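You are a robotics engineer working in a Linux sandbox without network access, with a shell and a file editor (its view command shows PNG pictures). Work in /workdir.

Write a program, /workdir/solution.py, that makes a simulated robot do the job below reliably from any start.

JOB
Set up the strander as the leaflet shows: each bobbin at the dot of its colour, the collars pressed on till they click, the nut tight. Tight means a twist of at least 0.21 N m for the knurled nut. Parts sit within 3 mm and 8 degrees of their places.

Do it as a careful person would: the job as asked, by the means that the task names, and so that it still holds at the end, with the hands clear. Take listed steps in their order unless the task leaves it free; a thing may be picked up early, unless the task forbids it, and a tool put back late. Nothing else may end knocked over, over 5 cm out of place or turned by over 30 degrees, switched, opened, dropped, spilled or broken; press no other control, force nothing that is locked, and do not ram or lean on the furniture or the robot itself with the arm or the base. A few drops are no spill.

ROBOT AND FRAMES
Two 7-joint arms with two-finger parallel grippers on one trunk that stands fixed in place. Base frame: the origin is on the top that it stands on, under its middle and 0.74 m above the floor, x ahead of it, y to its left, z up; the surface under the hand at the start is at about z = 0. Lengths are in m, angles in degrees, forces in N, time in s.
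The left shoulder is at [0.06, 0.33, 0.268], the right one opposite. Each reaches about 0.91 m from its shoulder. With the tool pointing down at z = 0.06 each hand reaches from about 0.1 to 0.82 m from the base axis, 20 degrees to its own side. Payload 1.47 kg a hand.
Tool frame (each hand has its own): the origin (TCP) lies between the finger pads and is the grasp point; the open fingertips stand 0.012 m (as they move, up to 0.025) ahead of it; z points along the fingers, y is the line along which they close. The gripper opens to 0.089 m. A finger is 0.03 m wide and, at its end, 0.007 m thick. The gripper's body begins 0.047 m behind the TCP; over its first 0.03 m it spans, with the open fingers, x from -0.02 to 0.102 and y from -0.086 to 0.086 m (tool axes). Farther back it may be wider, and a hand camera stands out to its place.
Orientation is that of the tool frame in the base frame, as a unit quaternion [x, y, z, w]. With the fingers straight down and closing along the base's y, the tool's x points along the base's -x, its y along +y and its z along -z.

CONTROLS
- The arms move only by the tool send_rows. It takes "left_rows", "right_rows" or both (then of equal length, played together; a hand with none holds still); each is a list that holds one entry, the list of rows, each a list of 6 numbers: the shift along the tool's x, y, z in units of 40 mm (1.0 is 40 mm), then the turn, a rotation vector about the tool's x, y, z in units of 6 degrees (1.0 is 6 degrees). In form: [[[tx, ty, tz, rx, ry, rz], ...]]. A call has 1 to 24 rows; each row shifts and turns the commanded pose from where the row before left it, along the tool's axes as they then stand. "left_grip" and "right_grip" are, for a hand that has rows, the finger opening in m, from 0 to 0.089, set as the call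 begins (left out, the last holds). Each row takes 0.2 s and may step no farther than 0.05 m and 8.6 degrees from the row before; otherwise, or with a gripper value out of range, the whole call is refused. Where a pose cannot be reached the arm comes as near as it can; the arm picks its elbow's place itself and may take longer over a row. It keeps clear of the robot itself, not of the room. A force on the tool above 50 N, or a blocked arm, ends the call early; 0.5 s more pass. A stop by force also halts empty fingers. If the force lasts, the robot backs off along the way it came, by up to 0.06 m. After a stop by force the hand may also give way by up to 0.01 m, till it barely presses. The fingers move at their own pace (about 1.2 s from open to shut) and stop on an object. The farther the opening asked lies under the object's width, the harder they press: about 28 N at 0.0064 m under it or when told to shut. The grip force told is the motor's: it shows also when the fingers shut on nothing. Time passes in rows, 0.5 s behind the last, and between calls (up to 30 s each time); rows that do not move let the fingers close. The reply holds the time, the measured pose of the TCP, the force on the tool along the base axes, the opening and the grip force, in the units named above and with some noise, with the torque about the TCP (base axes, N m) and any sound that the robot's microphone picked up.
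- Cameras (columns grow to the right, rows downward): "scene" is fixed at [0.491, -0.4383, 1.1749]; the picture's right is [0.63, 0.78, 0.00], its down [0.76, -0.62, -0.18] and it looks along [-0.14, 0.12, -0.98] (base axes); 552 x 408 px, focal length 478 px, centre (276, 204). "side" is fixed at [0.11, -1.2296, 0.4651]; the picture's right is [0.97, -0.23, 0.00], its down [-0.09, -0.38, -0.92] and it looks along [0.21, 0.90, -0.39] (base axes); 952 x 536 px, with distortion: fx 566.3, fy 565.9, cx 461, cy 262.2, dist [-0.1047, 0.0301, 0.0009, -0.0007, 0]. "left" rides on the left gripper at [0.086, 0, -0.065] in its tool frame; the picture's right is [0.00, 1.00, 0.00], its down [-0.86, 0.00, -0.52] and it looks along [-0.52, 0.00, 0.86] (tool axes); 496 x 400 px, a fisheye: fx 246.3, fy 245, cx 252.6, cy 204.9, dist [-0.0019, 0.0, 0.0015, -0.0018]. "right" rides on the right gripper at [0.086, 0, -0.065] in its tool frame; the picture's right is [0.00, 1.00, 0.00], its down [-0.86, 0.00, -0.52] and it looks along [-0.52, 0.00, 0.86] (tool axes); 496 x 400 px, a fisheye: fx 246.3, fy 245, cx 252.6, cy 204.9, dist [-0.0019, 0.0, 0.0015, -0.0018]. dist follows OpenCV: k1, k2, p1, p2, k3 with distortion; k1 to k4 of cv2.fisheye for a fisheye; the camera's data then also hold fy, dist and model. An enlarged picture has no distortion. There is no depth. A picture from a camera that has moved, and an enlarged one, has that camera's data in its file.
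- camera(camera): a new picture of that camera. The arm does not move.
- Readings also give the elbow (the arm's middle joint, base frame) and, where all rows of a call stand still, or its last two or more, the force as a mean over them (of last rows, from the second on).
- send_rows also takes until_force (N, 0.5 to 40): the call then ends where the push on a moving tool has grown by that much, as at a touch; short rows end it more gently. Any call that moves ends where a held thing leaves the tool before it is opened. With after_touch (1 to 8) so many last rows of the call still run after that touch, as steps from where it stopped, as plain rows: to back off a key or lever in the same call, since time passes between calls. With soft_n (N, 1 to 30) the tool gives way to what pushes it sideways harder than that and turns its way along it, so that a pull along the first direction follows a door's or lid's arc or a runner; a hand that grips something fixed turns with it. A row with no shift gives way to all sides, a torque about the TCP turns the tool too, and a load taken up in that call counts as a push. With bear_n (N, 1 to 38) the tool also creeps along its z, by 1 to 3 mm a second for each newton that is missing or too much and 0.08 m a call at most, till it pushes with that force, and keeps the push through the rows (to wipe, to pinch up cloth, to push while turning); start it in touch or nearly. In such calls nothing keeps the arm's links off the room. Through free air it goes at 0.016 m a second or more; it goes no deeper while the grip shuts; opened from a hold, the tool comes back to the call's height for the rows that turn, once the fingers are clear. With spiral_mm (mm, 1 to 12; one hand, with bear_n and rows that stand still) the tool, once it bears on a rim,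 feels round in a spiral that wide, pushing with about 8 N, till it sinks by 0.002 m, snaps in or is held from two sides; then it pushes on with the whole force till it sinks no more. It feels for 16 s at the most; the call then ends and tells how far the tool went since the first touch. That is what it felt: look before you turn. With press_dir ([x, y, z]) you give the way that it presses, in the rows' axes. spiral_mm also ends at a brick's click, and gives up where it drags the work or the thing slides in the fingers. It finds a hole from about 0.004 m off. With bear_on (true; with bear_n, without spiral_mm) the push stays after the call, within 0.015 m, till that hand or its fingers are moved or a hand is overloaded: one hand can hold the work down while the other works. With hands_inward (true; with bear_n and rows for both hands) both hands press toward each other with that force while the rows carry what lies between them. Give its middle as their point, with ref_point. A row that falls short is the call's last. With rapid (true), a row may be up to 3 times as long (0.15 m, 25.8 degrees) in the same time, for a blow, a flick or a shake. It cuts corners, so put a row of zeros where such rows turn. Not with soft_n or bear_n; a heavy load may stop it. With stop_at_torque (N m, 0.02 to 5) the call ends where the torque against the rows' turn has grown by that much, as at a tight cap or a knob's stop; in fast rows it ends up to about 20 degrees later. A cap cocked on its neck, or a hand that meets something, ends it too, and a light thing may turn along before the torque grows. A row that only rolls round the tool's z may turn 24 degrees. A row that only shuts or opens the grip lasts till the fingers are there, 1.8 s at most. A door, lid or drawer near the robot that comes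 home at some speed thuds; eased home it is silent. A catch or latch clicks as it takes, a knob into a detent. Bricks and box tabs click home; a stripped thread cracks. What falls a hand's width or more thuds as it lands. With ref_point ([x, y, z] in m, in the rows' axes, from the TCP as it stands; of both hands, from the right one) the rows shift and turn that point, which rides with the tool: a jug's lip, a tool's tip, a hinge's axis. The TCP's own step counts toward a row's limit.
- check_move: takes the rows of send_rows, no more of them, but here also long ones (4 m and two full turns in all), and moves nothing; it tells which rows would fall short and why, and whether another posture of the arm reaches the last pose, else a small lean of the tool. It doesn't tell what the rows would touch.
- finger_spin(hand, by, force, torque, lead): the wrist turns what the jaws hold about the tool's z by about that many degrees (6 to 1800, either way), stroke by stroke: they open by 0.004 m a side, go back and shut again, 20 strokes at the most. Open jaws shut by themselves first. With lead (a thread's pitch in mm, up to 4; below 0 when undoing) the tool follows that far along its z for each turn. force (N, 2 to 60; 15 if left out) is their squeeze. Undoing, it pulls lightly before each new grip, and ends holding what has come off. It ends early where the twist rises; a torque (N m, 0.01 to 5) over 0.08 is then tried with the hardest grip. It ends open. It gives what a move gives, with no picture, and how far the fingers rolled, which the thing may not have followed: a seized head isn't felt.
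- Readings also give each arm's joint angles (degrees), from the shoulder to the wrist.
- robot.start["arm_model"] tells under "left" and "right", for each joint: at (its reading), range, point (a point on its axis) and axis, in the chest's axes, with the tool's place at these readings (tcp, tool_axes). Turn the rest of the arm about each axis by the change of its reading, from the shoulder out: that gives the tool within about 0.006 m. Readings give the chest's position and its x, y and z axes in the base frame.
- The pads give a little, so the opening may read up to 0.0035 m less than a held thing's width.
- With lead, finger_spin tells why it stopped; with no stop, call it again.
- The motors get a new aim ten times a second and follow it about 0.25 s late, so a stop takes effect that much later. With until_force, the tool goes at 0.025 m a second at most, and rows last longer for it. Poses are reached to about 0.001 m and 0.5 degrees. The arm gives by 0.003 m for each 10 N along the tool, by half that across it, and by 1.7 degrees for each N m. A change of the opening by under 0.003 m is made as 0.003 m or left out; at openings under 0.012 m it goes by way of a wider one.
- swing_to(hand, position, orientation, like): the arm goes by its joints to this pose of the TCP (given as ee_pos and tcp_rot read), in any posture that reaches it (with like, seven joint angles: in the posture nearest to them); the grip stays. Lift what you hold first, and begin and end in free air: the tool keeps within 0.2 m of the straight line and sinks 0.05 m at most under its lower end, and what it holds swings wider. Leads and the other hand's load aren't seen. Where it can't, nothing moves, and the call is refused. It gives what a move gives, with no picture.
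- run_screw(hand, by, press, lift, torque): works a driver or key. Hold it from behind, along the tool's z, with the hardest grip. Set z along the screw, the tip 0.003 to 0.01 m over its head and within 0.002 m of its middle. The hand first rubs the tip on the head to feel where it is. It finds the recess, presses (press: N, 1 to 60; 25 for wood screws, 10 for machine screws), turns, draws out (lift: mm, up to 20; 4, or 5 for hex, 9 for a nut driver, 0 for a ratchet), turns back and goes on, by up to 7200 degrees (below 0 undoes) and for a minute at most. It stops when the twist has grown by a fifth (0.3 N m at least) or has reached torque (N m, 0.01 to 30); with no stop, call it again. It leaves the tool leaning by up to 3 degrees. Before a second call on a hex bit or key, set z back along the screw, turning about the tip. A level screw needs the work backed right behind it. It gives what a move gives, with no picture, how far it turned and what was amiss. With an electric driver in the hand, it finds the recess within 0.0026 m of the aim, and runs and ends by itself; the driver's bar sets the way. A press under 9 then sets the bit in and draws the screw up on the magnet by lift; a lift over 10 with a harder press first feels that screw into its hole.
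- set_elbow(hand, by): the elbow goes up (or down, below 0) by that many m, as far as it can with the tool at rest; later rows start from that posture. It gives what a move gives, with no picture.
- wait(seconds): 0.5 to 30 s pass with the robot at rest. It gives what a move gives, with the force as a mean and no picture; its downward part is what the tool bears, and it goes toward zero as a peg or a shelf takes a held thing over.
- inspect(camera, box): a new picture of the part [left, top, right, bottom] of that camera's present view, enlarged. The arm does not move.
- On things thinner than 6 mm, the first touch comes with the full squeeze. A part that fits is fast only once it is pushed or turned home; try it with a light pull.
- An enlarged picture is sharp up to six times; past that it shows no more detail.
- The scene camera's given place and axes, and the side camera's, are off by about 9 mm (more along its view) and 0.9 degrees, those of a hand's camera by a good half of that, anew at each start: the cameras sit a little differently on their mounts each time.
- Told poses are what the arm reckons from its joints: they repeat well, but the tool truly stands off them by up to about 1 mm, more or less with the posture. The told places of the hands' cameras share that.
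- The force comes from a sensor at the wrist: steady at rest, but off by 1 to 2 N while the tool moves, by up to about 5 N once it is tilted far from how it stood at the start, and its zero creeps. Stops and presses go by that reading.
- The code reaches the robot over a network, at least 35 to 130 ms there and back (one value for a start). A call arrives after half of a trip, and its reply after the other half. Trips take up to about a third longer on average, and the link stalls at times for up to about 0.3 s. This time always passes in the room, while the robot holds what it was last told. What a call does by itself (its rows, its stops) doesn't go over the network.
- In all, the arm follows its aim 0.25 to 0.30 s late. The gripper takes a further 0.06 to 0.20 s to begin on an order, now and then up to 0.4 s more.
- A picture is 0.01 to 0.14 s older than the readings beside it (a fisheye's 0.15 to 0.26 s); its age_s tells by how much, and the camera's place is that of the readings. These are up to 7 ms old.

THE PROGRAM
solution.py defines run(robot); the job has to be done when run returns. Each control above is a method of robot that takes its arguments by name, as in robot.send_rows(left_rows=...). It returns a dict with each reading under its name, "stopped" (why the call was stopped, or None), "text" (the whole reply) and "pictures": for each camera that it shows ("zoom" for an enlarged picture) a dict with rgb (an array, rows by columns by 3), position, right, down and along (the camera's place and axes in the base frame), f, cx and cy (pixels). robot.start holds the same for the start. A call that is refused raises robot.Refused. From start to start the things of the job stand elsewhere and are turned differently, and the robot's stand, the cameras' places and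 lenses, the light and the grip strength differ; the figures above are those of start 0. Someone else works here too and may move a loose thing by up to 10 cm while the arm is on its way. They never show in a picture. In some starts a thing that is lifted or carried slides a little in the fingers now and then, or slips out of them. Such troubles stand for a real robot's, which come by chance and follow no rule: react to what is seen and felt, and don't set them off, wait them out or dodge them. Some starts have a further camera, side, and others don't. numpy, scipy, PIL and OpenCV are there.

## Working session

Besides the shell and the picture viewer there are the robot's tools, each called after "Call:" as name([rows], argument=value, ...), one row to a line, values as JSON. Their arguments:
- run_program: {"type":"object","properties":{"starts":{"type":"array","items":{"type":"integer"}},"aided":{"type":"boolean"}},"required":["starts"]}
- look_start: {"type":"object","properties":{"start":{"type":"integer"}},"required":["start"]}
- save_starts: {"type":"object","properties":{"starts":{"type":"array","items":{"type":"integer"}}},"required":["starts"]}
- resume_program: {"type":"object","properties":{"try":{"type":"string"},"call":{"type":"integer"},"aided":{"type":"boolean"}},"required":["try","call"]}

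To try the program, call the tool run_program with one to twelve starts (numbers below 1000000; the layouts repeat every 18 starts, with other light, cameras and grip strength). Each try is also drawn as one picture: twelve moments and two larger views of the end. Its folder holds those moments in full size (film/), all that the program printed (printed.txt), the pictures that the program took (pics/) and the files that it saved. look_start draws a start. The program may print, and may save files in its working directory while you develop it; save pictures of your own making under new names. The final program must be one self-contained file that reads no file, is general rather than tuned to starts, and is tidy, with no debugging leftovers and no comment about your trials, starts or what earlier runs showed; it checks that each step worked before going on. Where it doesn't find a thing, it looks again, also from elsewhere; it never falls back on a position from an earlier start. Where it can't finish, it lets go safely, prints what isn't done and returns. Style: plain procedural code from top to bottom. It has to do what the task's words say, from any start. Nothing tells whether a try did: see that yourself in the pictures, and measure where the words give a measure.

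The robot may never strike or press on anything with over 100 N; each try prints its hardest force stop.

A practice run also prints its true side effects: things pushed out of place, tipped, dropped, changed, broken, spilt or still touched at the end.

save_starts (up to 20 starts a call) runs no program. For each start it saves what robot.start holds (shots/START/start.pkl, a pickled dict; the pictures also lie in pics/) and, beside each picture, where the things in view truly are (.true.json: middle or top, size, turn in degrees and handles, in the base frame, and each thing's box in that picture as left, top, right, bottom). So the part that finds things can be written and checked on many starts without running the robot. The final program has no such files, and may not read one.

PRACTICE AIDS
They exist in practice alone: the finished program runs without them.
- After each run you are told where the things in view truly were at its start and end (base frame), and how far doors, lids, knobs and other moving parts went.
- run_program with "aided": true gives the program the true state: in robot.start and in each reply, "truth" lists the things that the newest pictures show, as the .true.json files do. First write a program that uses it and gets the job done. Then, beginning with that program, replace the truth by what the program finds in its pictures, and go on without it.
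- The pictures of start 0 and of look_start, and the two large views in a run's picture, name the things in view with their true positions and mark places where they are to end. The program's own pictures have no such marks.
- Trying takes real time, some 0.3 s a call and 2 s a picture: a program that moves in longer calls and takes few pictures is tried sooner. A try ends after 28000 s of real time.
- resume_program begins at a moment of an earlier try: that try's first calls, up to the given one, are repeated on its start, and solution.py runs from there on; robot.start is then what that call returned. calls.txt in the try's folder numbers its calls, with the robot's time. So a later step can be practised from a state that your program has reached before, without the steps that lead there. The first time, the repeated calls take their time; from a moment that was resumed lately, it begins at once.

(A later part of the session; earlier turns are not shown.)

```bash
cd /workdir; sed -n 1,330p src/f_work.py
```

```text
# ---------------------------------------------------------------- choosing how to carry a part

def upright_grips(kind):
    """The ways to hold a standing part, as stances in its own frame and ordered by heading, and their prices."""
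    shape = KINDS[kind]
    heading, lean, on_pad = grid(np.arange(0, 360, 15), LEANS, [-0.011, -0.006, 0, 0.006, 0.011]).T
    height = shape.tips + (0.015 + on_pad * np.sign(lean)) * np.abs(np.sin(np.radians(lean)))
    anchor = np.column_stack([on_pad, 0 * lean, np.full(len(lean), fingertip(shape.width))])
    position = np.outer(height, UP) - np.einsum("nij,nj->ni", tool_axes(heading, lean), anchor)
    prices = (lean / 15) ** 2 + (on_pad / 0.007) ** 4 + (150 * (height - shape.tips)) ** 2
    if kind == "bridge":
        off_line = np.abs(wrap(heading, 180))
        prices = np.where((off_line <= 15) & (lean >= -30), prices + off_line / 15, np.inf)
    return np.column_stack([position, heading, lean]), np.where(height < shape.height - 0.005, prices, np.inf)


def side_grips(kind):
    """The same for a toppled part; the fingers' corners clear the bench whether it lies or stands."""
    shape = KINDS[kind]
    heading, lying_lean = grid([0, 180], SIDE_LEANS).T
    lean = lying_lean + LYING * level(heading)[:, 0]
    steep, flat = np.cos(np.radians(lean)), np.abs(np.sin(np.radians(lean)))
    past_axis = np.minimum(shape.radius - 0.002 - 0.015 * np.abs(steep), 0.007 * flat)
    off_middle = np.maximum(0.002 + 0.015 * flat - shape.height / 2, -0.007 * np.abs(steep)) * np.clip(3 * steep, -1, 1)
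    tips = np.column_stack([past_axis, 0 * lean, shape.height / 2 + off_middle])
    position = tips - tool_axes(heading, lean)[..., 2] * fingertip(shape.width)
    return np.column_stack([position, heading, lean]), np.abs(lying_lean) / 40


def grips_for(part):
    return side_grips(part.kind) if part.pitch else upright_grips(part.kind)


def holding(part, grips, turn=0):
    """The stances of a tool that has these grips on a part."""
    origin, axes = part_frames(part, np.r_[part.foot, part.yaw + turn])
    heading, lean = grips[..., 3:4], grips[..., 4:]
    lean = wrap(lean - part.pitch * np.cos(np.radians(heading)))
    return np.concatenate([origin + grips[..., :3] @ axes.T, heading + part.yaw + turn, lean], -1)


def grip_on(frame, hand):
    """The tool's stance in a part's frame."""
    (origin, axes), (position, hand_axes) = frame, tool(hand)
    return stance_of(((position - origin) @ axes, axes.T @ hand_axes))


def headroom(part):
    """How far the hand goes straight up from a grip on this part, with it or without it."""
    shape = KINDS[part.kind]
    if part.place is not None:
        return max(shape.entry - shape.seat, shape.height - shape.tips) + 0.02
    return CARRY_Z + 0.003


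def wide_open(part):
    return KINDS[part.kind].width + 0.01


def grip_costs(hand, part, prices, maps, grips=None):
    stances = holding(part, grips_for(part)[0] if grips is None else grips)
    return stance_costs(hand, stances, prices, wide_open(part), headroom(part), maps)


def however_turned(costs, kind):
    """For each grip, the least cost of the grips that are the same on a part that is turned."""
    symmetry = KINDS[kind].symmetry
    return np.tile(costs.reshape(symmetry, -1).min(0), symmetry)


def free_spots(part, heights):
    """Places on the bench with room for a part, those on its way to the strander first."""
    inner = cv2.erode(job.bench, np.uint8(ring(0, 0.03, 0.01)))
    corner, spots = job.bench_points[0, 0, :2], []
    yaws = np.arange(0, 180, 30) if part.kind == "bridge" else [0]
    for foot, yaw in itertools.product(job.bench_points[::5, ::5][inner[::5, ::5] > 0], yaws):
        points = placed(part_points(part.kind), (foot, yawed(yaw)))
        cells = np.clip(np.int32((points[:, :2] - corner) / 0.01 + 0.5), 0, len(inner) - 1)
        if inner[cells[:, 1], cells[:, 0]].all() and overlap(heights, points) <= 0:
            spots.append(new_part(part.kind, foot, yaw, part.colour))
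    return sorted(spots, key=lambda spot: apart(spot.foot, part.foot) + 1.5 * apart(spot.foot, job.strander.centre))


def plan(parts, seat):
    """The best (part, hand, costs by grip, goal): to the seat, or first to a spot that is handier."""
    kind, (grips, prices) = seat.kind, grips_for(seat)
    upright = np.where((np.abs(grips[:, 4]) <= STEEPEST_SEATING) & (prices < 5), prices, np.inf)
    maps = {hand: height_maps(hand) for hand in HANDS}
    seating = {hand: however_turned(grip_costs(hand, seat, upright, maps[hand]), kind) for hand in HANDS}
    takes = []
    for part, hand in itertools.product(parts, HANDS):
        variety = seat.setbacks * (job.random.random(len(prices)) + 2 * job.random.random())
        takes.append((part, hand, grip_costs(hand, part, prices + variety, height_maps(hand, part))))
    best = min(((part, hand, costs + seating[hand], seat) for part, hand, costs in takes), key=lambda way: way[2].min())
    part, hand, taking = min(takes, key=lambda take: take[2].min())
    least = taking.min() + min(costs.min() for costs in seating.values()) + RELAY_PRICE
    if best[2].min() > least:
        handy = however_turned(np.where(taking < taking.min() + 3, RELAY_PRICE, np.inf), kind)
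        for spot in free_spots(part, maps[hand][-1])[:200]:
            costs = taking + however_turned(grip_costs(hand, spot, handy, maps[hand]), kind)
            if costs.min() < best[2].min():
                costs += min(grip_costs(then, spot, seating[then], maps[then]).min() for then in HANDS)
            if costs.min() < best[2].min():
                best = (part, hand, costs, spot)
            if best[2].min() < least + 1:
                break
    return best


def plan_righting(part):
    """The like for a toppled part: to a spot with a quarter turn toward upright, or first to one where that can be."""
    (grips, prices), maps = grips_for(part), {hand: height_maps(hand, part) for hand in HANDS}
    turns = range(0, 360, 30) if part.pitch == UPSIDE_DOWN else [0]
    twins = [new_part(part.kind, part.foot, part.yaw + turn, part.colour, part.pitch) for turn in turns]
    takes = [(twin, hand, grip_costs(hand, twin, prices + job.random.random(len(prices)), maps[hand]))
             for twin, hand in itertools.product(twins, HANDS)]
    erecting = np.where(np.abs(grips[:, 4]) <= max(SIDE_LEANS), RELAY_PRICE, np.inf)
    best = (part, HANDS[0], np.full(len(grips), np.inf), None)
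    for spot in free_spots(part, maps[min(takes, key=lambda take: take[2].min())[1]][-1])[:120:3]:
        off_robot = apart(spot.foot, np.clip(spot.foot, job.shoulder["right"], job.shoulder["left"]))
        price = 4 * apart(spot.foot, part.foot) + 12 * max(0.25 - off_robot, 0)
        for pitch, yaw in itertools.product({part.pitch - LYING, LYING}, range(0, 360, 30)):
            goal = new_part(part.kind, spot.foot, yaw, part.colour, pitch)
            putting = {hand: grip_costs(hand, goal, price, maps[hand], grips) for hand in HANDS}
            onward = min((costs + erecting).min() for costs in putting.values()) if pitch else 0
            ways = [(twin, hand, costs + putting[hand] + onward, goal) for twin, hand, costs in takes]
            best = min([best, *ways], key=lambda way: way[2].min())
    part.yaw = best[0].yaw
    return part, *best[1:]


def find(seat):
    """A loose part for this seat, just seen from above; one that has fallen comes first."""
    unvisited = list(lookouts())
    for _ in range(len(unvisited) + 10):
        known = like(seat)
        fallen = [part for part in known if part.pitch or part.foot[2] > 0]
        if fallen:
            part, seen = fallen[0], examine(fallen[0])
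        elif known:
            part, hand, costs, _ = plan(known, seat)
            hands = [hand] if np.isfinite(costs.min()) else HANDS
            look_at(part.foot, hands, 0.27, holding(part, grips_for(part)[0])[costs.argmin(), 3])
            seen = next((new for new in like(seat) if new is not part and apart(new.foot, part.foot) < 0.015), None)
            if seen and seat.setbacks and is_round(seen):
                seen = examine(seen) or seen
        elif unvisited:
            with contextlib.suppress(Setback):
                search(seat, unvisited.pop(0))
            continue
        else:
            break
        strike_off(part)
        if seen:
            return seen
        unvisited.insert(0, part.foot)
    raise Setback(f"the {name_of(seat)} is not to be found")


# ---------------------------------------------------------------- taking and setting down

def part_close_up(hand, kind, frame):
    (origin, axes), shape = frame, KINDS[kind]
    radius = 0.07 if kind == "bridge" else shape.radius + 0.014
    return close_up(hand, origin + axes[:, 2] * shape.height * 0.7, radius)


def measure(hand, part, spread):
    """[x, y, z, yaw] of a part near where it is expected, from a close-up; None if it is not there."""
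    view = part_close_up(hand, part.kind, part_frames(part))
    if part.pitch:
        sureness, seen = fit_pose(view, part, 0.0006)
        return np.r_[seen.foot, seen.yaw] if sureness > 0.25 else None
    fit, share = fit_part(view, part, spread)
    return fit if share > 0.6 else None


def grasp(hand, part, stance):
    """Go straight down to a stance and shut the fingers on the part."""
    width = KINDS[part.kind].width
    if move(hand, [stance], 0.005, until_force=6):
        raise Setback(f"the fingers met something beside the {name_of(part)}")
    set_jaws(hand, width - 0.008)
    if abs(jaws(hand) - width) > 0.0035:
        set_jaws(hand, wide_open(part))
        raise Setback(f"the fingers missed the {name_of(part)}")


def hold(hand, part):
    """Note that a hand holds a part that it has centred between its fingers."""
    position, axes = tool(hand)
    part.foot = part.foot + axes[:, 1] * ((position - part.foot) @ axes[:, 1]) * (1, 1, 0)
    job.held = SimpleNamespace(hand=hand, part=part, grip=grip_on(part_frames(part), hand))


def take(hand, part, costs):
    """Pick a part off the bench by the cheapest grip that the arm can get to, drawing it from under the arm's base."""
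    rise, maps = headroom(part), height_maps(hand, part)
    park(other(hand))
    set_jaws(hand, wide_open(part))
    grips, _ = grips_for(part)
    grip = grips[go_to_best(hand, holding(part, grips), costs, rise, maps)]
    fit = measure(hand, part, (0.002, 0.002, 0))
    if fit is None or apart(fit, part.foot) > 0.006:
        raise Setback(f"the {name_of(part)} is not where it was")
    turn = part.yaw - fit[3] if part.kind == "plate" else 0
    part.foot, part.yaw = fit[:3], fit[3]
    stance = holding(part, grip, turn)
    glide(hand, [raised(stance, rise)], 0.001)
    if not in_reach(hand, np.linspace(raised(stance, rise), stance, 4)):
        raise Setback(f"the {hand} hand does not reach down to the {name_of(part)}")
    grasp(hand, part, stance)
    strike_off(part)
    hold(hand, part)
    points = placed(part_points(part.kind), part_frames(part))
    if apart(points, job.shoulder[hand]).min() < OVERHANG_RADIUS + MARGINS[-1]:
        shifts = grid(*[np.arange(-0.06, 0.061, 0.005)] * 2, [0.008])
        shift = shifts[(length(shifts) + 5 * np.maximum(overlap(maps[-1], points + shifts[:, None]), 0)).argmin()]
        glide(hand, [raised(stance, shift[2]), stance + np.r_[shift, 0, 0]])
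    lift(hand, stance[2] + rise)
    if not is_round(part):
        check_grip()


def touch_stances(point):
    """Stances in which the shut fingertips touch a point from above."""
    heading, lean = grid(np.arange(0, 360, 15), np.arange(-50, 51, 10)).T
    edge = np.column_stack([-0.015 * np.sign(lean), 0 * lean, np.full(len(lean), fingertip(0.0))])
    return np.column_stack([point - np.einsum("nij,nj->ni", tool_axes(heading, lean), edge), heading, lean])


def slide_out(part):
    """Draw a part out of a nook with the shut fingertips on its top; a lying one best lengthwise, lest it roll."""
    shape, (_, prices) = KINDS[part.kind], grips_for(part)
    maps, ways = {hand: height_maps(hand, part) for hand in HANDS}, []
    offsets = shape.radius * grid([-0.5, 0], [-0.5, 0, 0.5], [0]) * (part.pitch != LYING)
    for turn, distance in grid(np.arange(0, 360, 30), [0.03, 0.06, 0.09]):
        direction, rolling = part.yaw + turn, (part.pitch == LYING) * abs(level(turn)[1])
        shifts = np.linspace(0, distance, 7)[:, None] * level(direction)
        track = placed(part_points(part.kind), part_frames(part)) + shifts[1:, None]
        if all(overlap(maps[hand][0], track).max() > 0.001 for hand in HANDS):
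            continue
        end = new_part(part.kind, part.foot + shifts[-1], part.yaw, part.colour, part.pitch)
        then = min(grip_costs(hand, end, np.where(prices < 3, prices, np.inf), maps[hand]).min() for hand in HANDS)
        touches = placed(offsets, (part.foot + stature(part) * UP, yawed(direction)))
        stances = np.concatenate([touch_stances(touch) for touch in touches])
        off_centre = np.repeat(length(offsets / shape.radius - (-0.5, 0, 0)), len(stances) // len(offsets))
        for hand in HANDS:
            costs = then + 20 * distance + 8 * rolling + (stances[:, 4] / 30) ** 2 + 3 * off_centre
            for shift in shifts[::2]:
                costs = stance_costs(hand, stances + np.r_[shift, 0, 0], costs, 0.0, 0.05, maps[hand])
            ways.append((costs.min(), hand, stances, costs, shifts[-1]))
    cost, hand, stances, costs, shift = min(ways, key=lambda way: way[0], default=[np.inf] * 5)
    if not np.isfinite(cost):
        raise Setback(f"no hand can get at the {name_of(part)}")
    park(other(hand))
    set_jaws(hand, 0.0)
    stance = stances[go_to_best(hand, stances, costs, 0.05, maps[hand])]
    glide(hand, [raised(stance, 0.02)], 0.001)
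    if abs(lower(hand, stance)) > 0.004:
        raise Setback(f"the {name_of(part)} is not under the fingertips")
    position, axes = job.aim[hand]
    bear_down(hand, 5, [STILL] + rows_along(job.aim[hand], [stance_of((position + shift, axes))], 0.005))
    part.foot = part.foot + shift
    lift(hand, stance[2] + 0.05)


def check_grip():
    """See how the part sits in the fingers now."""
    hand, part, grip = job.held.hand, job.held.part, job.held.grip
    shape, (position, axes) = KINDS[part.kind], tool(hand)
    if abs(jaws(hand) - shape.width) > 0.0035:
        raise Setback(f"the {name_of(part)} is no longer between the pads")
    own = axes @ tool_axes(grip[3], grip[4]).T
    foot = position - own @ grip[:3]

    def frames_for(guesses):
        tipped = Rotation.from_rotvec(np.outer(guesses[:, 2], axes[:, 1]), degrees=True).as_matrix()
        turned = tipped @ own @ yawed(guesses[:, 3])
        slid = guesses[:, :2] @ np.array([-UP, axes[:, 1]])
        return foot + slid + (shape.tips + 0.006) * (own[:, 2] - turned[..., 2]), turned

    view = part_close_up(hand, part.kind, (foot, own))
    edges = outline(part.kind, bearing((view.position - foot) @ own))
    for tip, turn, least in ((2, {"plate": 2, "bridge": 0.3}, 0.65), (6, {"plate": 4, "bridge": 4}, 0.5)):
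        spread = (0.003, 0.0005, tip, turn.get(part.kind, 0))
        fit, share = fit_outline(view, edges, frames_for, np.zeros(4), spread, 0.002)
        if share > least:
            break
    else:
        raise Setback(f"the {name_of(part)} sits askew in the fingers")
    origin, turned = frames_for(np.where(np.abs(fit) > (0.001, 0.001, 2, 1), fit, 0)[None])
    job.held.grip = grip_on((origin[0], turned[0]), hand)


def bear_down(hand, force, rows=(STILL,) * 3, **options):
    """Push straight down with a force through these rows; tell what was felt and heard."""
    reply = send(hand, list(rows), bear_n=force, press_dir=(-UP @ tool(hand)[1]).tolist(), **options)
    job.aim[hand] = tool(hand)
    return reply["text"]


def lower(hand, home, force=5):
    """Go down toward a stance, giving way sideways, till something bears; tell how far above it that is."""
    below = stance_of(job.aim[hand])
    below[2] = home[2] - 0.004
    move(hand, [below], 0.003, until_force=force, soft_n=2)
    job.aim[hand] = tool(hand)
    return tool(hand)[0][2] - home[2]


def slide_on(hand, seat, home):
    """Lower the held part on to its seat, feeling for the way in if it catches; tell if it got there."""
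    travel = KINDS[seat.kind].entry - KINDS[seat.kind].seat
    glide(hand, [raised(home, 0.005 + travel)], 0.0005)
    left = lower(hand, home)
    if left > travel - 0.004:
        bear_down(hand, 8, spiral_mm=4)
        left = lower(hand, home)
    if 0.004 < left < travel - 0.004:
        left = lower(hand, home, 10)
    return left < 0.004


def carry(goal):
    """Bring the held part over a goal, turned as suits the arm."""
    hand, grip, maps = job.held.hand, job.held.grip, height_maps(job.held.hand)
    turns = np.zeros(1) if goal.pitch else np.arange(0, 360, 360 / KINDS[goal.kind].symmetry)
    stances = np.array([holding(goal, grip, turn) for turn in turns])
    costs = stance_costs(hand, stances, turning(hand, stances), wide_open(goal), headroom(goal), maps)
```

```bash
cd /workdir; sed -n 330,600p src/f_work.py
```

```text
    costs = stance_costs(hand, stances, turning(hand, stances), wide_open(goal), headroom(goal), maps)
    load = (part_points(goal.kind) - 0.01 * UP - grip[:3]) @ tool_axes(grip[3], grip[4])
    goal.yaw += turns[go_to_best(hand, stances, costs, headroom(goal), maps, load)]


def release(goal):
    hand, home = job.held.hand, holding(goal, job.held.grip)
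    set_jaws(hand, wide_open(goal))
    job.held = None
    lift(hand, home[2] + headroom(goal))


def set_down(spot):
    """Set the held part down on the bench."""
    carry(spot)
    hand, home = job.held.hand, holding(spot, job.held.grip)
    glide(hand, [raised(home, 0.02)])
    if lower(hand, home) > 0.015:
        raise Setback(f"something is in the way of the {name_of(spot)}")
    job.loose.append(spot)
    release(spot)


def put_on(seat):
    """Put the held part on its seat."""
    hand = job.held.hand
    seat.foot = seat.place + job.strander.shift[hand]
    carry(seat)
    for _ in range(4):
        grip = job.held.grip
        check_grip()
        if np.abs(wrap(job.held.grip[3:] - grip[3:])).max() > 5:
            carry(seat)
            continue
        home = holding(seat, job.held.grip)
        glide(hand, [raised(home, headroom(seat))])
        if slide_on(hand, seat, home):
            return release(seat)
        lift(hand, home[2] + headroom(seat))
    raise Setback(f"the {name_of(seat)} does not go on")


def is_seated(hand, seat, sunk=0.0):
    """Whether a close-up shows the part on its seat, or so far under it."""
    part = new_part(seat.kind, seat.place + job.strander.shift[hand] - sunk * UP, seat.yaw)
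    fit = measure(hand, part, (0.0007, 0.0007, 0.002))
    return fit is not None and apart(fit, part.foot) < 0.0025 and abs(fit[2] - part.foot[2]) < 0.0025


def turning(hand, stances):
    """The price of turning the hand to these stances."""
    return np.abs(wrap(stances[:, 3] - stance_of(job.aim[hand])[3])) / 360


def press_home(hand, collar):
    """Press a collar down with the shut fingertips, easing off what pushes sideways; tell if it clicked."""
    top = collar.place + job.strander.shift[hand] + (KINDS["collar"].height + 0.001) * UP
    maps, stances = height_maps(hand), touch_stances(top)
    costs = stance_costs(hand, stances, (stances[:, 4] / 8) ** 2 + turning(hand, stances), 0.0, 0.02, maps)
    set_jaws(hand, 0.0)
    stance = stances[go_to_best(hand, stances, costs, 0.02, maps)]
    glide(hand, [raised(stance, 0.004)], 0.001)
    unloaded, clicked = force_on(hand), False
    for push in (10, 18, 25, 30, 34, 38):
        position, axes = job.aim[hand]
        eased = position + (force_on(hand) - unloaded) * (1, 1, 0) * SIDEWAYS_GIVE
        easing = rows_along(job.aim[hand], [stance_of((eased, axes))], 0.01)
        clicked = "snap" in bear_down(hand, push, easing + [STILL] * 2)
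        if clicked:
            break
    lift(hand, stance[2] + 0.02)
    return clicked


def reach_for(seat, dearest):
    """Bring an open hand over the part on a seat; tell the hand and its stance for a grip of at most this price."""
    (grips, prices), rise = grips_for(seat), headroom(seat)
    prices = np.where(prices <= dearest, prices, np.inf)
    maps = {hand: height_maps(hand) for hand in HANDS}
    costs = {hand: grip_costs(hand, seat, prices, maps[hand]) for hand in HANDS}
    hand = min(HANDS, key=lambda hand: costs[hand].min() + (hand in job.parked))
    seat.foot = seat.place + job.strander.shift[hand]
    stances = holding(seat, grips)
    park(other(hand))
    set_jaws(hand, wide_open(seat))
    return hand, stances[go_to_best(hand, stances, costs[hand] + turning(hand, stances), rise, maps[hand])]


def pull_at(collar):
    """Try a collar that did not click with a light pull; one that comes off is taken to be upside down."""
    hand, stance = reach_for(collar, 5)
    glide(hand, [raised(stance, 0.02)], 0.001)
    grasp(hand, collar, stance)
    hold(hand, new_part("collar", collar.foot, stance[3], pitch=UPSIDE_DOWN))
    fast = "force" in (move(hand, [raised(stance, 0.008)], 0.001, until_force=5, soft_n=2) or "")
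    if fast:
        set_jaws(hand, wide_open(collar))
        job.held = None
    lift(hand, stance[2] + headroom(collar))
    if not fast:
        raise Setback("the collar does not click this way up")


def tighten(nut):
    """Run the nut down its thread till the twist has risen."""
    hand, stance = reach_for(nut, 0)
    glide(hand, [stance], 0.0005)
    for _ in range(8):
        reply = call("finger_spin", hand=hand, by=1800, lead=THREAD_PITCH_MM, torque=NUT_TORQUE)
        job.aim[hand] = tool(hand)
        if reply["stopped"]:
            break
    lift(hand, stance[2] + headroom(nut))
    if "torque asked" not in (reply["stopped"] or "") or not is_seated(hand, nut, THREAD_TRAVEL):
        raise Setback("the nut is not tight")
    nut.foot[2] -= THREAD_TRAVEL


def fill(seat):
    """Bring a part to its seat unless it is there, by way of other spots if need be; tell which hand saw it."""
    if seat.setbacks:
        hand = hover(seat.place, HANDS, 0.24, slant=30)
        depths = np.linspace(0, THREAD_TRAVEL, 3) if seat.kind == "nut" else [0.0]
        if any(is_seated(hand, seat, sunk) for sunk in depths):
            return hand
    for _ in range(8):
        part = find(seat)
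        part, hand, costs, goal = plan_righting(part) if part.pitch else plan([part], seat)
        if not np.isfinite(costs.min()):
            slide_out(part)
            continue
        take(hand, part, costs)
        if goal is not seat:
            set_down(goal)
            continue
        put_on(seat)
        if not is_seated(hand, seat):
            raise Setback(f"the {name_of(seat)} is not on its seat")
        return hand
    raise Setback(f"the {name_of(seat)} does not come within reach")


def mount(seat):
    hand = fill(seat)
    if seat.kind == "collar" and not press_home(hand, seat):
        pull_at(seat)
    if seat.kind == "nut":
        tighten(seat)
    job.seated.append(seat)


def recover():
    """Put down what a hand still holds, or look where it has fallen."""
    if not job.held:
        return
    hand, part, grip = job.held.hand, job.held.part, job.held.grip
    part.foot = tool(hand)[0] * (1, 1, 0)
    if abs(jaws(hand) - KINDS[part.kind].width) > 0.0035:
        job.held = None
        set_jaws(hand, wide_open(part))
        return search(part, part.foot)
    maps, spots = height_maps(hand), []
    for spot, yaw in itertools.product(free_spots(part, maps[-1])[:60], range(0, 360, 60)):
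        spot = new_part(part.kind, spot.foot, spot.yaw + yaw * is_round(part), part.colour, part.pitch)
        price = job.random.random() + 4 * apart(spot.foot, part.foot)
        spots.append((grip_costs(hand, spot, price, maps, grip[None])[0], spot))
    if not spots:
        raise Setback(f"there is no room to put the {name_of(part)} down")
    set_down(min(spots, key=lambda spot: spot[0])[1])


def new_seat(kind, place, yaw=0.0, colour=None):
    seat = new_part(kind, place + KINDS[kind].seat * UP, yaw, colour)
    seat.place = seat.foot.copy()
    return seat


def seats_by_step():
    """The leaflet's steps, each as the seats that it fills."""
    centre, yaw = job.strander.centre, job.strander.yaw
    return [[new_seat("bobbin", spindle(number), colour=colour) for colour, number in spindles_by_colour().items()],
            [new_seat("collar", spindle(number)) for number in range(6)],
            [new_seat("plate", centre, yaw + 30)], [new_seat("nut", centre)],
            [new_seat("bridge", centre, yaw)], [new_seat("die", centre)]]


def prepare():
    """Learn where things are and what is to be done."""
    get_bearings()
    for hand in sorted(HANDS, key=lambda hand: apart(job.shoulder[hand], job.strander.centre)):
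        park(other(hand))
        calibrate(hand)
    take_stock()
    job.steps = seats_by_step()


def assemble():
    """Fill the seats step by step; a seat that keeps giving trouble waits till the others of its step are filled."""
    for step in job.steps:
        while step:
            seat = step[0]
            try:
                recover()
                mount(seat)
                step.pop(0)
            except job.mishaps as mishap:
                seat.setbacks += 1
                if seat.setbacks > MOST_SETBACKS:
                    raise
                print(f"Trying again: {mishap}.")
                if seat.setbacks % 2 == 0:
                    step.append(step.pop(0))


def withdraw():
    """Let go of what is still held, low over something that bears it, and take the hands away."""
    with contextlib.suppress(*job.mishaps):
        recover()
    if job.held:
        hand, stance = job.held.hand, stance_of(job.aim[job.held.hand])
        lower(hand, raised(stance, -stance[2]))
        set_jaws(hand, wide_open(job.held.part))
        job.held = None
    for hand in sorted(job.aim, key=lambda hand: hand in job.parked):
        try:
            park(hand)
        except job.mishaps:
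            with contextlib.suppress(*job.mishaps):
                lift(hand, PARK_Z)


def run(robot):
    chest = np.array(robot.start["chest position"])
    vars(job).update(
        robot=robot, mishaps=(Setback, robot.Refused), readings=dict(robot.start), random=np.random.default_rng(0),
        shoulder={hand: chest + robot.start["arm_model"][hand]["point"][0] for hand in HANDS},
        mount={hand: np.zeros(6) for hand in HANDS}, gain={}, lens={}, aim={}, parked=set(), snags=[],
        bench=0, wall=None, dots=[], loose=[], seated=[], held=None, steps=None)
    try:
        prepare()
        assemble()
        print("The strander is set up.")
    except job.mishaps as mishap:
        undone = [name_of(seat) for step in job.steps for seat in step] if job.steps else ["all of the job"]
        print(f"Giving up: {mishap}. Not done: {', '.join(undone)}.")
    if job.wall:
        withdraw()
```

```bash
cd /workdir; cat src/d_plan.py
```

```text
# ---------------------------------------------------------------- room for the hands

def other(hand):
    return HANDS[1 - HANDS.index(hand)]


def raised(stances, rise):
    return stances + (0, 0, rise, 0, 0)


def fingertip(opening):
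    """How far the fingertips stand ahead of the TCP."""
    return np.sqrt(0.056 ** 2 - (opening / 2 - 0.009) ** 2) - 0.031


def hand_points(opening):
    """Points that fill the fingers, their links, the gripper's body and its camera, in the tool frame."""
    tip, half = fingertip(opening), opening / 2
    boxes = [((-0.015, 0.015), (half, half + 0.007), (tip - 0.012, tip)),
             ((-0.015, 0.015), (half, half + 0.013), (tip - 0.04, tip - 0.012)),
             ((-0.012, 0.012), (half, half + 0.017), (tip - 0.055, tip - 0.04)),
             ((-0.008, 0.008), (half, 0.052 + 0.39 * opening), (-0.1, -0.028 - 0.3 * opening)),
             ((-0.022, 0.03), (0, 0.051), (-0.08, -0.046)), ((-0.037, 0.037), (0, 0.051), (-0.15, -0.08)),
             ((-0.057, -0.033), (0, 0.017), (-0.118, -0.082)), ((0.037, 0.075), (0, 0.006), (-0.125, -0.088)),
             ((0.075, 0.105), (0, 0.014), (-0.098, -0.064))]
    points = np.concatenate([grid(*[np.linspace(low, high, int((high - low) / 0.014) + 2) for low, high in box])
                             for box in boxes])
    return np.r_[points, points * (1, -1, 1)]


def part_points(kind):
    """Points on a part's two ends, in its own frame."""
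    points = grid([0.5, 1], np.arange(0, 360, 20))
    points = KINDS[kind].radius * points[:, :1] * level(points[:, 1])
    if kind == "bridge":
        points = np.r_[points, grid(np.linspace(-1, 1, 21) * BRIDGE_HALF_LENGTH, [-0.012, 0.012], [0])]
    return np.r_[points, points + KINDS[kind].height * UP]


def arm_shape(hand, stances):
    """The arm with its elbow up: how far it spans, how its wrist is bent and twisted, and points round its links.

    The elbow's motor stands out to the arm's own side, and may swing farther out where the arm is drawn in.
    """
    position, axes = frame_of(stances)
    shoulder, pointing = job.shoulder[hand], axes[..., 2]
    flange = position - TOOL_LENGTH * pointing
    forearm = flange - shoulder
    for _ in range(2):
        wrist = flange - WRIST_OFFSET * square_to(pointing, forearm)
        span = length(wrist - shoulder)[..., None]
        outward, along = (wrist - shoulder) / span, (UPPER_ARM ** 2 + span ** 2 - FOREARM ** 2) / (2 * span)
        upward = square_to(outward, UP)
        elbow = shoulder + along * outward + np.sqrt(np.maximum(UPPER_ARM ** 2 - along ** 2, 0)) * upward
        hinge = np.cross(upward, outward)
        forearm = wrist - elbow + FOREARM_KINK * np.cross(hinge, wrist - elbow)
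    bent = np.cross(forearm, pointing) / length(forearm)[..., None]
    centres = np.stack([elbow, (elbow + wrist) / 2, wrist, flange, flange + 0.07 * pointing], -2)
    points = centres[..., None, :] + 0.045 * np.r_[level(np.arange(0, 360, 45)), [-UP]]
    ahead = ((elbow - shoulder) * np.cross(hinge, UP)).sum(-1, keepdims=True)
    motor = elbow + np.sign(shoulder[1]) * hinge * np.interp(ahead, (0.05, 0.15), (0.115, 0.07))
    off_wall = (job.wall[0][0] - motor[..., :2]) @ level(job.wall_yaw)[:2] - MOTOR_RADIUS
    return SimpleNamespace(
        span=span[..., 0], elbow=elbow, off_wall=off_wall, points=points.reshape(*span.shape[:-1], 45, 3),
        bend=(bent * hinge).sum(-1) + 0.3 * length(np.cross(bent, hinge)), lean=stances[..., 4],
        twist=wrap(stances[..., 3] - bearing(flange - shoulder)))


def arm_room(arm):
    """How far the arm is from its limits, a straight wrist and the wall: under 0 it won't do, over 1 it is at ease."""
    shortest = np.interp(np.abs(arm.lean), (10, 40), SHORTEST_SPANS)
    return np.min([(arm.span - shortest) / 0.05, (LONGEST_SPAN - arm.span) / 0.03,
                   (arm.bend - LEAST_BEND) / 0.2, arm.off_wall / 0.02], axis=0)


def cells_of(points):
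    return np.int32(np.round(points[..., :2] / MAP_STEP)) + MAP_CELLS // 2


def height_maps(hand, without=None):
    """The tops of all that this hand could hit, with things widened by each of the margins."""
    bodies = fixed_bodies() + [job.wall, column(job.shoulder[hand], OVERHANG_RADIUS, SHOULDER_Z),
                               column(job.shoulder[other(hand)], PARKED_RADIUS, 2.0)]
    bodies += [body for part in job.loose if part is not without for body in part_bodies(part)]
    maps = []
    for margin in MARGINS:
        heights = np.zeros((MAP_CELLS, MAP_CELLS), np.float32)
        for plan, top in sorted(bodies, key=lambda body: body[1]):
            cv2.fillConvexPoly(heights, cells_of(plan), float(top))
            cv2.polylines(heights, [cells_of(plan)], True, float(top), round(2 * margin / MAP_STEP))
        maps.append(heights)
    return maps


def overlap(heights, points):
    """How far the deepest of these points lies under the map."""
    cells = np.clip(cells_of(points), 0, MAP_CELLS - 1)
    return (heights[cells[..., 1], cells[..., 0]] - points[..., 2]).max(-1)


def stance_costs(hand, stances, prices, opening, rise, maps):
    """These prices plus how awkward each stance is, with a way straight up from it; infinite where it won't do."""
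    costs = prices + np.zeros(len(stances))
    for snagged, place in job.snags:
        costs += 3 * (snagged == hand) * (apart(stances, place) < 0.06)
    for height in (0, rise):
        hopeful = np.flatnonzero(np.isfinite(costs))
        arm = arm_shape(hand, raised(stances[hopeful], height))
        room, twisted = arm_room(arm), np.abs(arm.twist) / WIDEST_TWIST
        costs[hopeful] += 0.3 * twisted ** 4 + 1.5 * np.clip(1 - room, 0, 1) ** 2
        costs[hopeful[(room < 0) | (twisted > 1) | (overlap(maps[-1], arm.points) > 0)]] = np.inf
    tight = np.flatnonzero(np.isfinite(costs))
    points = placed(hand_points(opening), frame_of(stances[tight]))
    for heights, price in zip(maps[::-1], (0.7, 3.0, np.inf)):
        touching = overlap(heights, points) > -0.001
        tight, points = tight[touching], points[touching]
        costs[tight] += price
    return costs


def route(hand, start, goal, load, maps):
    """The lowest clear way round the arm's base between two stances, in finer steps if it is narrow; or None."""
    shoulder, points = job.shoulder[hand], np.r_[load, hand_points(jaws(hand))]
    ends = np.array([[bearing(end[:3] - shoulder), apart(end, shoulder), end[2],
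                      wrap(end[3] - bearing(end[:3] - shoulder)), end[4]] for end in (start, goal)])
    wrist = job.readings[f"{hand}_joint angles"][6] * np.sign(shoulder[1])
    ends[0, 3] = wrist + wrap(ends[0, 3] - wrist)
    swing, stretch, _, twist, tilt = ends[1] - ends[0]
    for (heights, pace), straighten in itertools.product(zip(maps[::-1], (1, 0.4, 0.3)), (0, 1)):
        ways = []
        for bulge in BULGES:
            distance = np.hypot(np.radians(swing) * ends[:, 1].max(), abs(stretch) + 3 * abs(bulge))
            angle = np.hypot(swing + twist, abs(tilt) + 3 * straighten * np.abs(ends[:, 4]).max())
            count = int(max(distance / 0.022, angle / 7) / pace) + 2
            azimuth, radius, z, twists, lean = np.linspace(*ends, count).T
            midway = np.sin(np.linspace(0, np.pi, count))
            radius, lean = radius + bulge * midway, lean * (1 - straighten * midway)
            way = np.column_stack([shoulder[:2] + radius[:, None] * level(azimuth)[:, :2], z, azimuth + twists, lean])
            body = placed(points, frame_of(way))
            z = z + np.maximum(np.maximum(overlap(heights, body) + 0.012, CARRY_Z - body[..., 2].min(1)), 0)
            z = np.minimum(np.maximum.accumulate(z), np.maximum.accumulate(z[::-1])[::-1])
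            way[:, 2] = np.maximum(z, np.maximum(np.r_[z[1:], 0], np.r_[0, z[:-1]]))
            way = np.r_[[start], way, [goal]]
            arm, carried = arm_shape(hand, way), placed(load, frame_of(way))
            grazing = np.minimum(SHOULDER_RADIUS - apart(carried, shoulder), carried[..., 2] - SHOULDER_Z)
            trouble = np.c_[-0.04 * arm_room(arm), overlap(heights, arm.points), grazing.max(1, initial=-1)]
            allowed = np.where(trouble[0] > 0, trouble[0] + 0.015, 0.002)
            if (trouble <= allowed).all() and radius.min() > 0.08 and z.max() < 0.55:
                ways.append((way[:, 2].sum() + np.count_nonzero(trouble > 0), way[1:]))
        if ways:
            return min(ways, key=lambda way: way[0])[1]
    return None


# ---------------------------------------------------------------- moving

def call(control, **arguments):
    reply = getattr(job.robot, control)(**arguments)
    job.readings.update(reply)
    return reply


def tool(hand):
    """The tool's frame as the arm reads it."""
    return np.array(job.readings[f"{hand}_ee_pos"]), Rotation.from_quat(job.readings[f"{hand}_tcp_rot"]).as_matrix()


def jaws(hand):
    return job.readings[f"{hand}_grip_width"]


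def force_on(hand):
    return np.array(job.readings[f"{hand}_ft_force"])


def rows_along(start, stances, stride, sweep=8):
    """The rows that lead from a frame through these stances."""
    (position, axes), rows = start, []
    for goal, goal_axes in zip(*frame_of(np.array(stances))):
        turn = Rotation.from_matrix(axes.T @ goal_axes).as_rotvec(degrees=True)
        count = int(max(length(goal - position) / stride, length(turn) / sweep)) + 1
        for _ in range(count):
            rows.append(np.r_[axes.T @ (goal - position) / count / 0.04, turn / count / 6].tolist())
            axes = axes @ Rotation.from_rotvec(turn / count, degrees=True).as_matrix()
        position = goal
    return rows


def send(hand, rows, **options):
    return call("send_rows", **{f"{hand}_rows": [rows]}, **options)


def move(hand, stances, stride=0.04, **options):
    """Take the hand through these stances; tell why it stopped short, if it did. A blocked arm goes back a little."""
    rows, way = rows_along(job.aim[hand], stances, stride), np.r_[[stance_of(job.aim[hand])], stances]
    for first in range(0, len(rows), 24):
        stopped = send(hand, rows[first:first + 24], **options)["stopped"]
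        if stopped and "blocked" in stopped:
            job.snags.append((hand, way[-1]))
            passed = way[length(way[:-1, :3] - tool(hand)[0]).argmin()::-1]
            send(hand, rows_along(tool(hand), passed, 0.02, 4)[:4])
        if stopped:
            job.aim[hand] = tool(hand)
            return stopped
    job.aim[hand] = frame_of(stances[-1])
    return None


def glide(hand, stances, within=0.002):
    """Move through free air, and make up for what the arm misses at the end."""
    position, axes = frame_of(stances[-1])
    for _ in range(4):
        stopped = move(hand, stances)
        if stopped:
            raise Setback(f"the {hand} hand was {stopped}")
        miss = max(length(tool(hand)[0] - position), 0.05 * np.abs(tool(hand)[1] - axes).max())
        if miss < within:
            return
        job.aim[hand], stances = tool(hand), stances[-1:]
    if miss > 0.005:
        raise Setback(f"the {hand} hand falls short")


def lift(hand, z):
    """Raise the hand straight up to this height."""
    stance = stance_of(job.aim[hand])
    stance[2] = max(stance[2], z)
    glide(hand, [stance])


def set_jaws(hand, opening):
    send(hand, [STILL], **{f"{hand}_grip": float(opening)})


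def in_reach(hand, stances):
    marks = np.unique(np.linspace(0, len(stances) - 2, 20).astype(int))
    rows = rows_along(job.aim[hand], [*stances[marks], stances[-1]], 1.0, 180)
    return "fall short" not in job.robot.check_move(**{f"{hand}_rows": [rows]})["text"]


def elbow_strays(hand, by):
    return length(arm_shape(hand, stance_of(tool(hand))).elbow - job.readings[f"{hand}_elbow"]) > by


def follow(hand, way):
    """Go up, across and down, keeping the elbow up; by short stretches near the wall or where a lean draws it down."""
    if way[0, 2] > job.aim[hand][0][2] + 0.005:
        glide(hand, way[:1])
    steps = 20 if np.abs(way[:, 4]).max() < 25 and arm_shape(hand, way).off_wall.min() > 0.08 else 3
    for stretch in np.array_split(way[:-1], len(way) // steps + 1):
        glide(hand, stretch, 0.005)
        if elbow_strays(hand, 0.04):
            call("set_elbow", hand=hand, by=0.15)
        if job.readings[f"{hand}_elbow"][2] < arm_shape(hand, stretch[-1]).elbow[2] - 0.1:
            raise Setback(f"the {hand} elbow hangs too low")
    glide(hand, way[-1:])


def go_to_best(hand, stances, costs, rise, maps, load=np.zeros((0, 3))):
    """Travel to a place straight above the cheapest of these stances that the arm can get to; tell which."""
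    for choice in np.argsort(costs)[:min(np.isfinite(costs).sum(), 12)]:
        way = route(hand, stance_of(job.aim[hand]), raised(stances[choice], rise), load, maps)
        if way is not None and in_reach(hand, np.r_[way, [stances[choice]]]):
            job.parked.discard(hand)
            follow(hand, way)
            return choice
    job.snags.append((hand, stances[costs.argmin()]))
    raise Setback(f"the {hand} hand finds no way")


def resting_stances(hand, azimuth, radii, maps):
    """Upright stances high over the bench, and their costs: least at this bearing and the first of the radii."""
    shoulder = job.shoulder[hand]
    azimuths, radius = grid(np.arange(-45, 166, 5) * np.sign(shoulder[1]), radii).T
    stances = np.column_stack([shoulder[:2] + radius[:, None] * level(azimuths)[:, :2],
                               np.full(len(radius), PARK_Z), azimuths, np.zeros(len(radius))])
    prices = np.abs(azimuths - azimuth) / 10 + 2 * np.abs(radius - radii[0])
    return stances, stance_costs(hand, stances, prices, jaws(hand), 0, maps)


def unwind(hand):
    """Bring back a shoulder or wrist that has turned over, best where the upper arm stands upright."""
    joints, shoulder = job.readings[f"{hand}_joint angles"], job.shoulder[hand]
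    if abs(joints[2]) < 95 and joints[5] > 0:
        return
    maps = height_maps(hand)
    stances, costs = resting_stances(hand, bearing(job.aim[hand][0] - shoulder), [UPRIGHT_ARM_REACH], maps)
    try:
        stance = stances[go_to_best(hand, stances, costs, 0, maps)]
    except Setback:
        stance = stances[costs.argmin()]
        lift(hand, PARK_Z)
    call("swing_to", hand=hand, position=stance[:3].tolist(),
         orientation=Rotation.from_matrix(frame_of(stance)[1]).as_quat().tolist(),
         like=[-stance[3] * np.sign(shoulder[1]), 0, 0, 95, 0, 85, 0])
    job.aim[hand] = tool(hand)


def park(hand):
    """Swing the arm out to its own side."""
    if hand not in job.parked:
        unwind(hand)
        maps = height_maps(hand)
        outward = 95 * np.sign(job.shoulder[hand][1])
        go_to_best(hand, *resting_stances(hand, outward, [0.42, 0.32, 0.59], maps), 0, maps)
        job.parked.add(hand)


def take_picture(camera):
    call("wait", seconds=0.5)
    return as_view(camera, call("camera", camera=camera)["pictures"][camera])


def close_up(hand, point, radius):
    """An enlarged picture of what lies within this radius of a point."""
    call("wait", seconds=0.5)
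    position, axes = tool(hand)
    lens = job.lens[hand]
    lens.told = (position + axes @ lens.on_tool[0], axes @ lens.on_tool[1])
    pixel = project(mounted(lens, job.mount[hand]), point)
    size = np.array(lens.image.shape[1::-1])
    half = int(np.clip(lens.focal[0] * radius / length(point - lens.position), 41, size.min() // 2))
    middle = np.clip(np.round(pixel), half, size - half)
    box = [int(edge) for edge in (*middle - half, *middle + half)]
    return as_view(hand, call("inspect", camera=hand, box=box)["pictures"]["zoom"])


def look_stances(point, distance, slant=15):
    """Stances that have a point at this distance from the camera, so many degrees off the tool's axis."""
    heading, lean = grid(np.arange(0, 360, 15), [-20, -10, 0, 10, 20, 35, 50]).T
    sight = CAMERA_AT + distance * np.array([-np.sin(np.radians(slant)), 0, np.cos(np.radians(slant))])
    return np.column_stack([point - tool_axes(heading, lean) @ sight, heading, lean])


def look_costs(hand, stances, maps, heading=None):
    heading = stance_of(job.aim[hand])[3] if heading is None else heading
    prices = ((stances[:, 4] - 3) / 15) ** 2 + np.abs(wrap(stances[:, 3] - heading)) / 100
    return stance_costs(hand, stances, prices, jaws(hand), 0, maps)
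```

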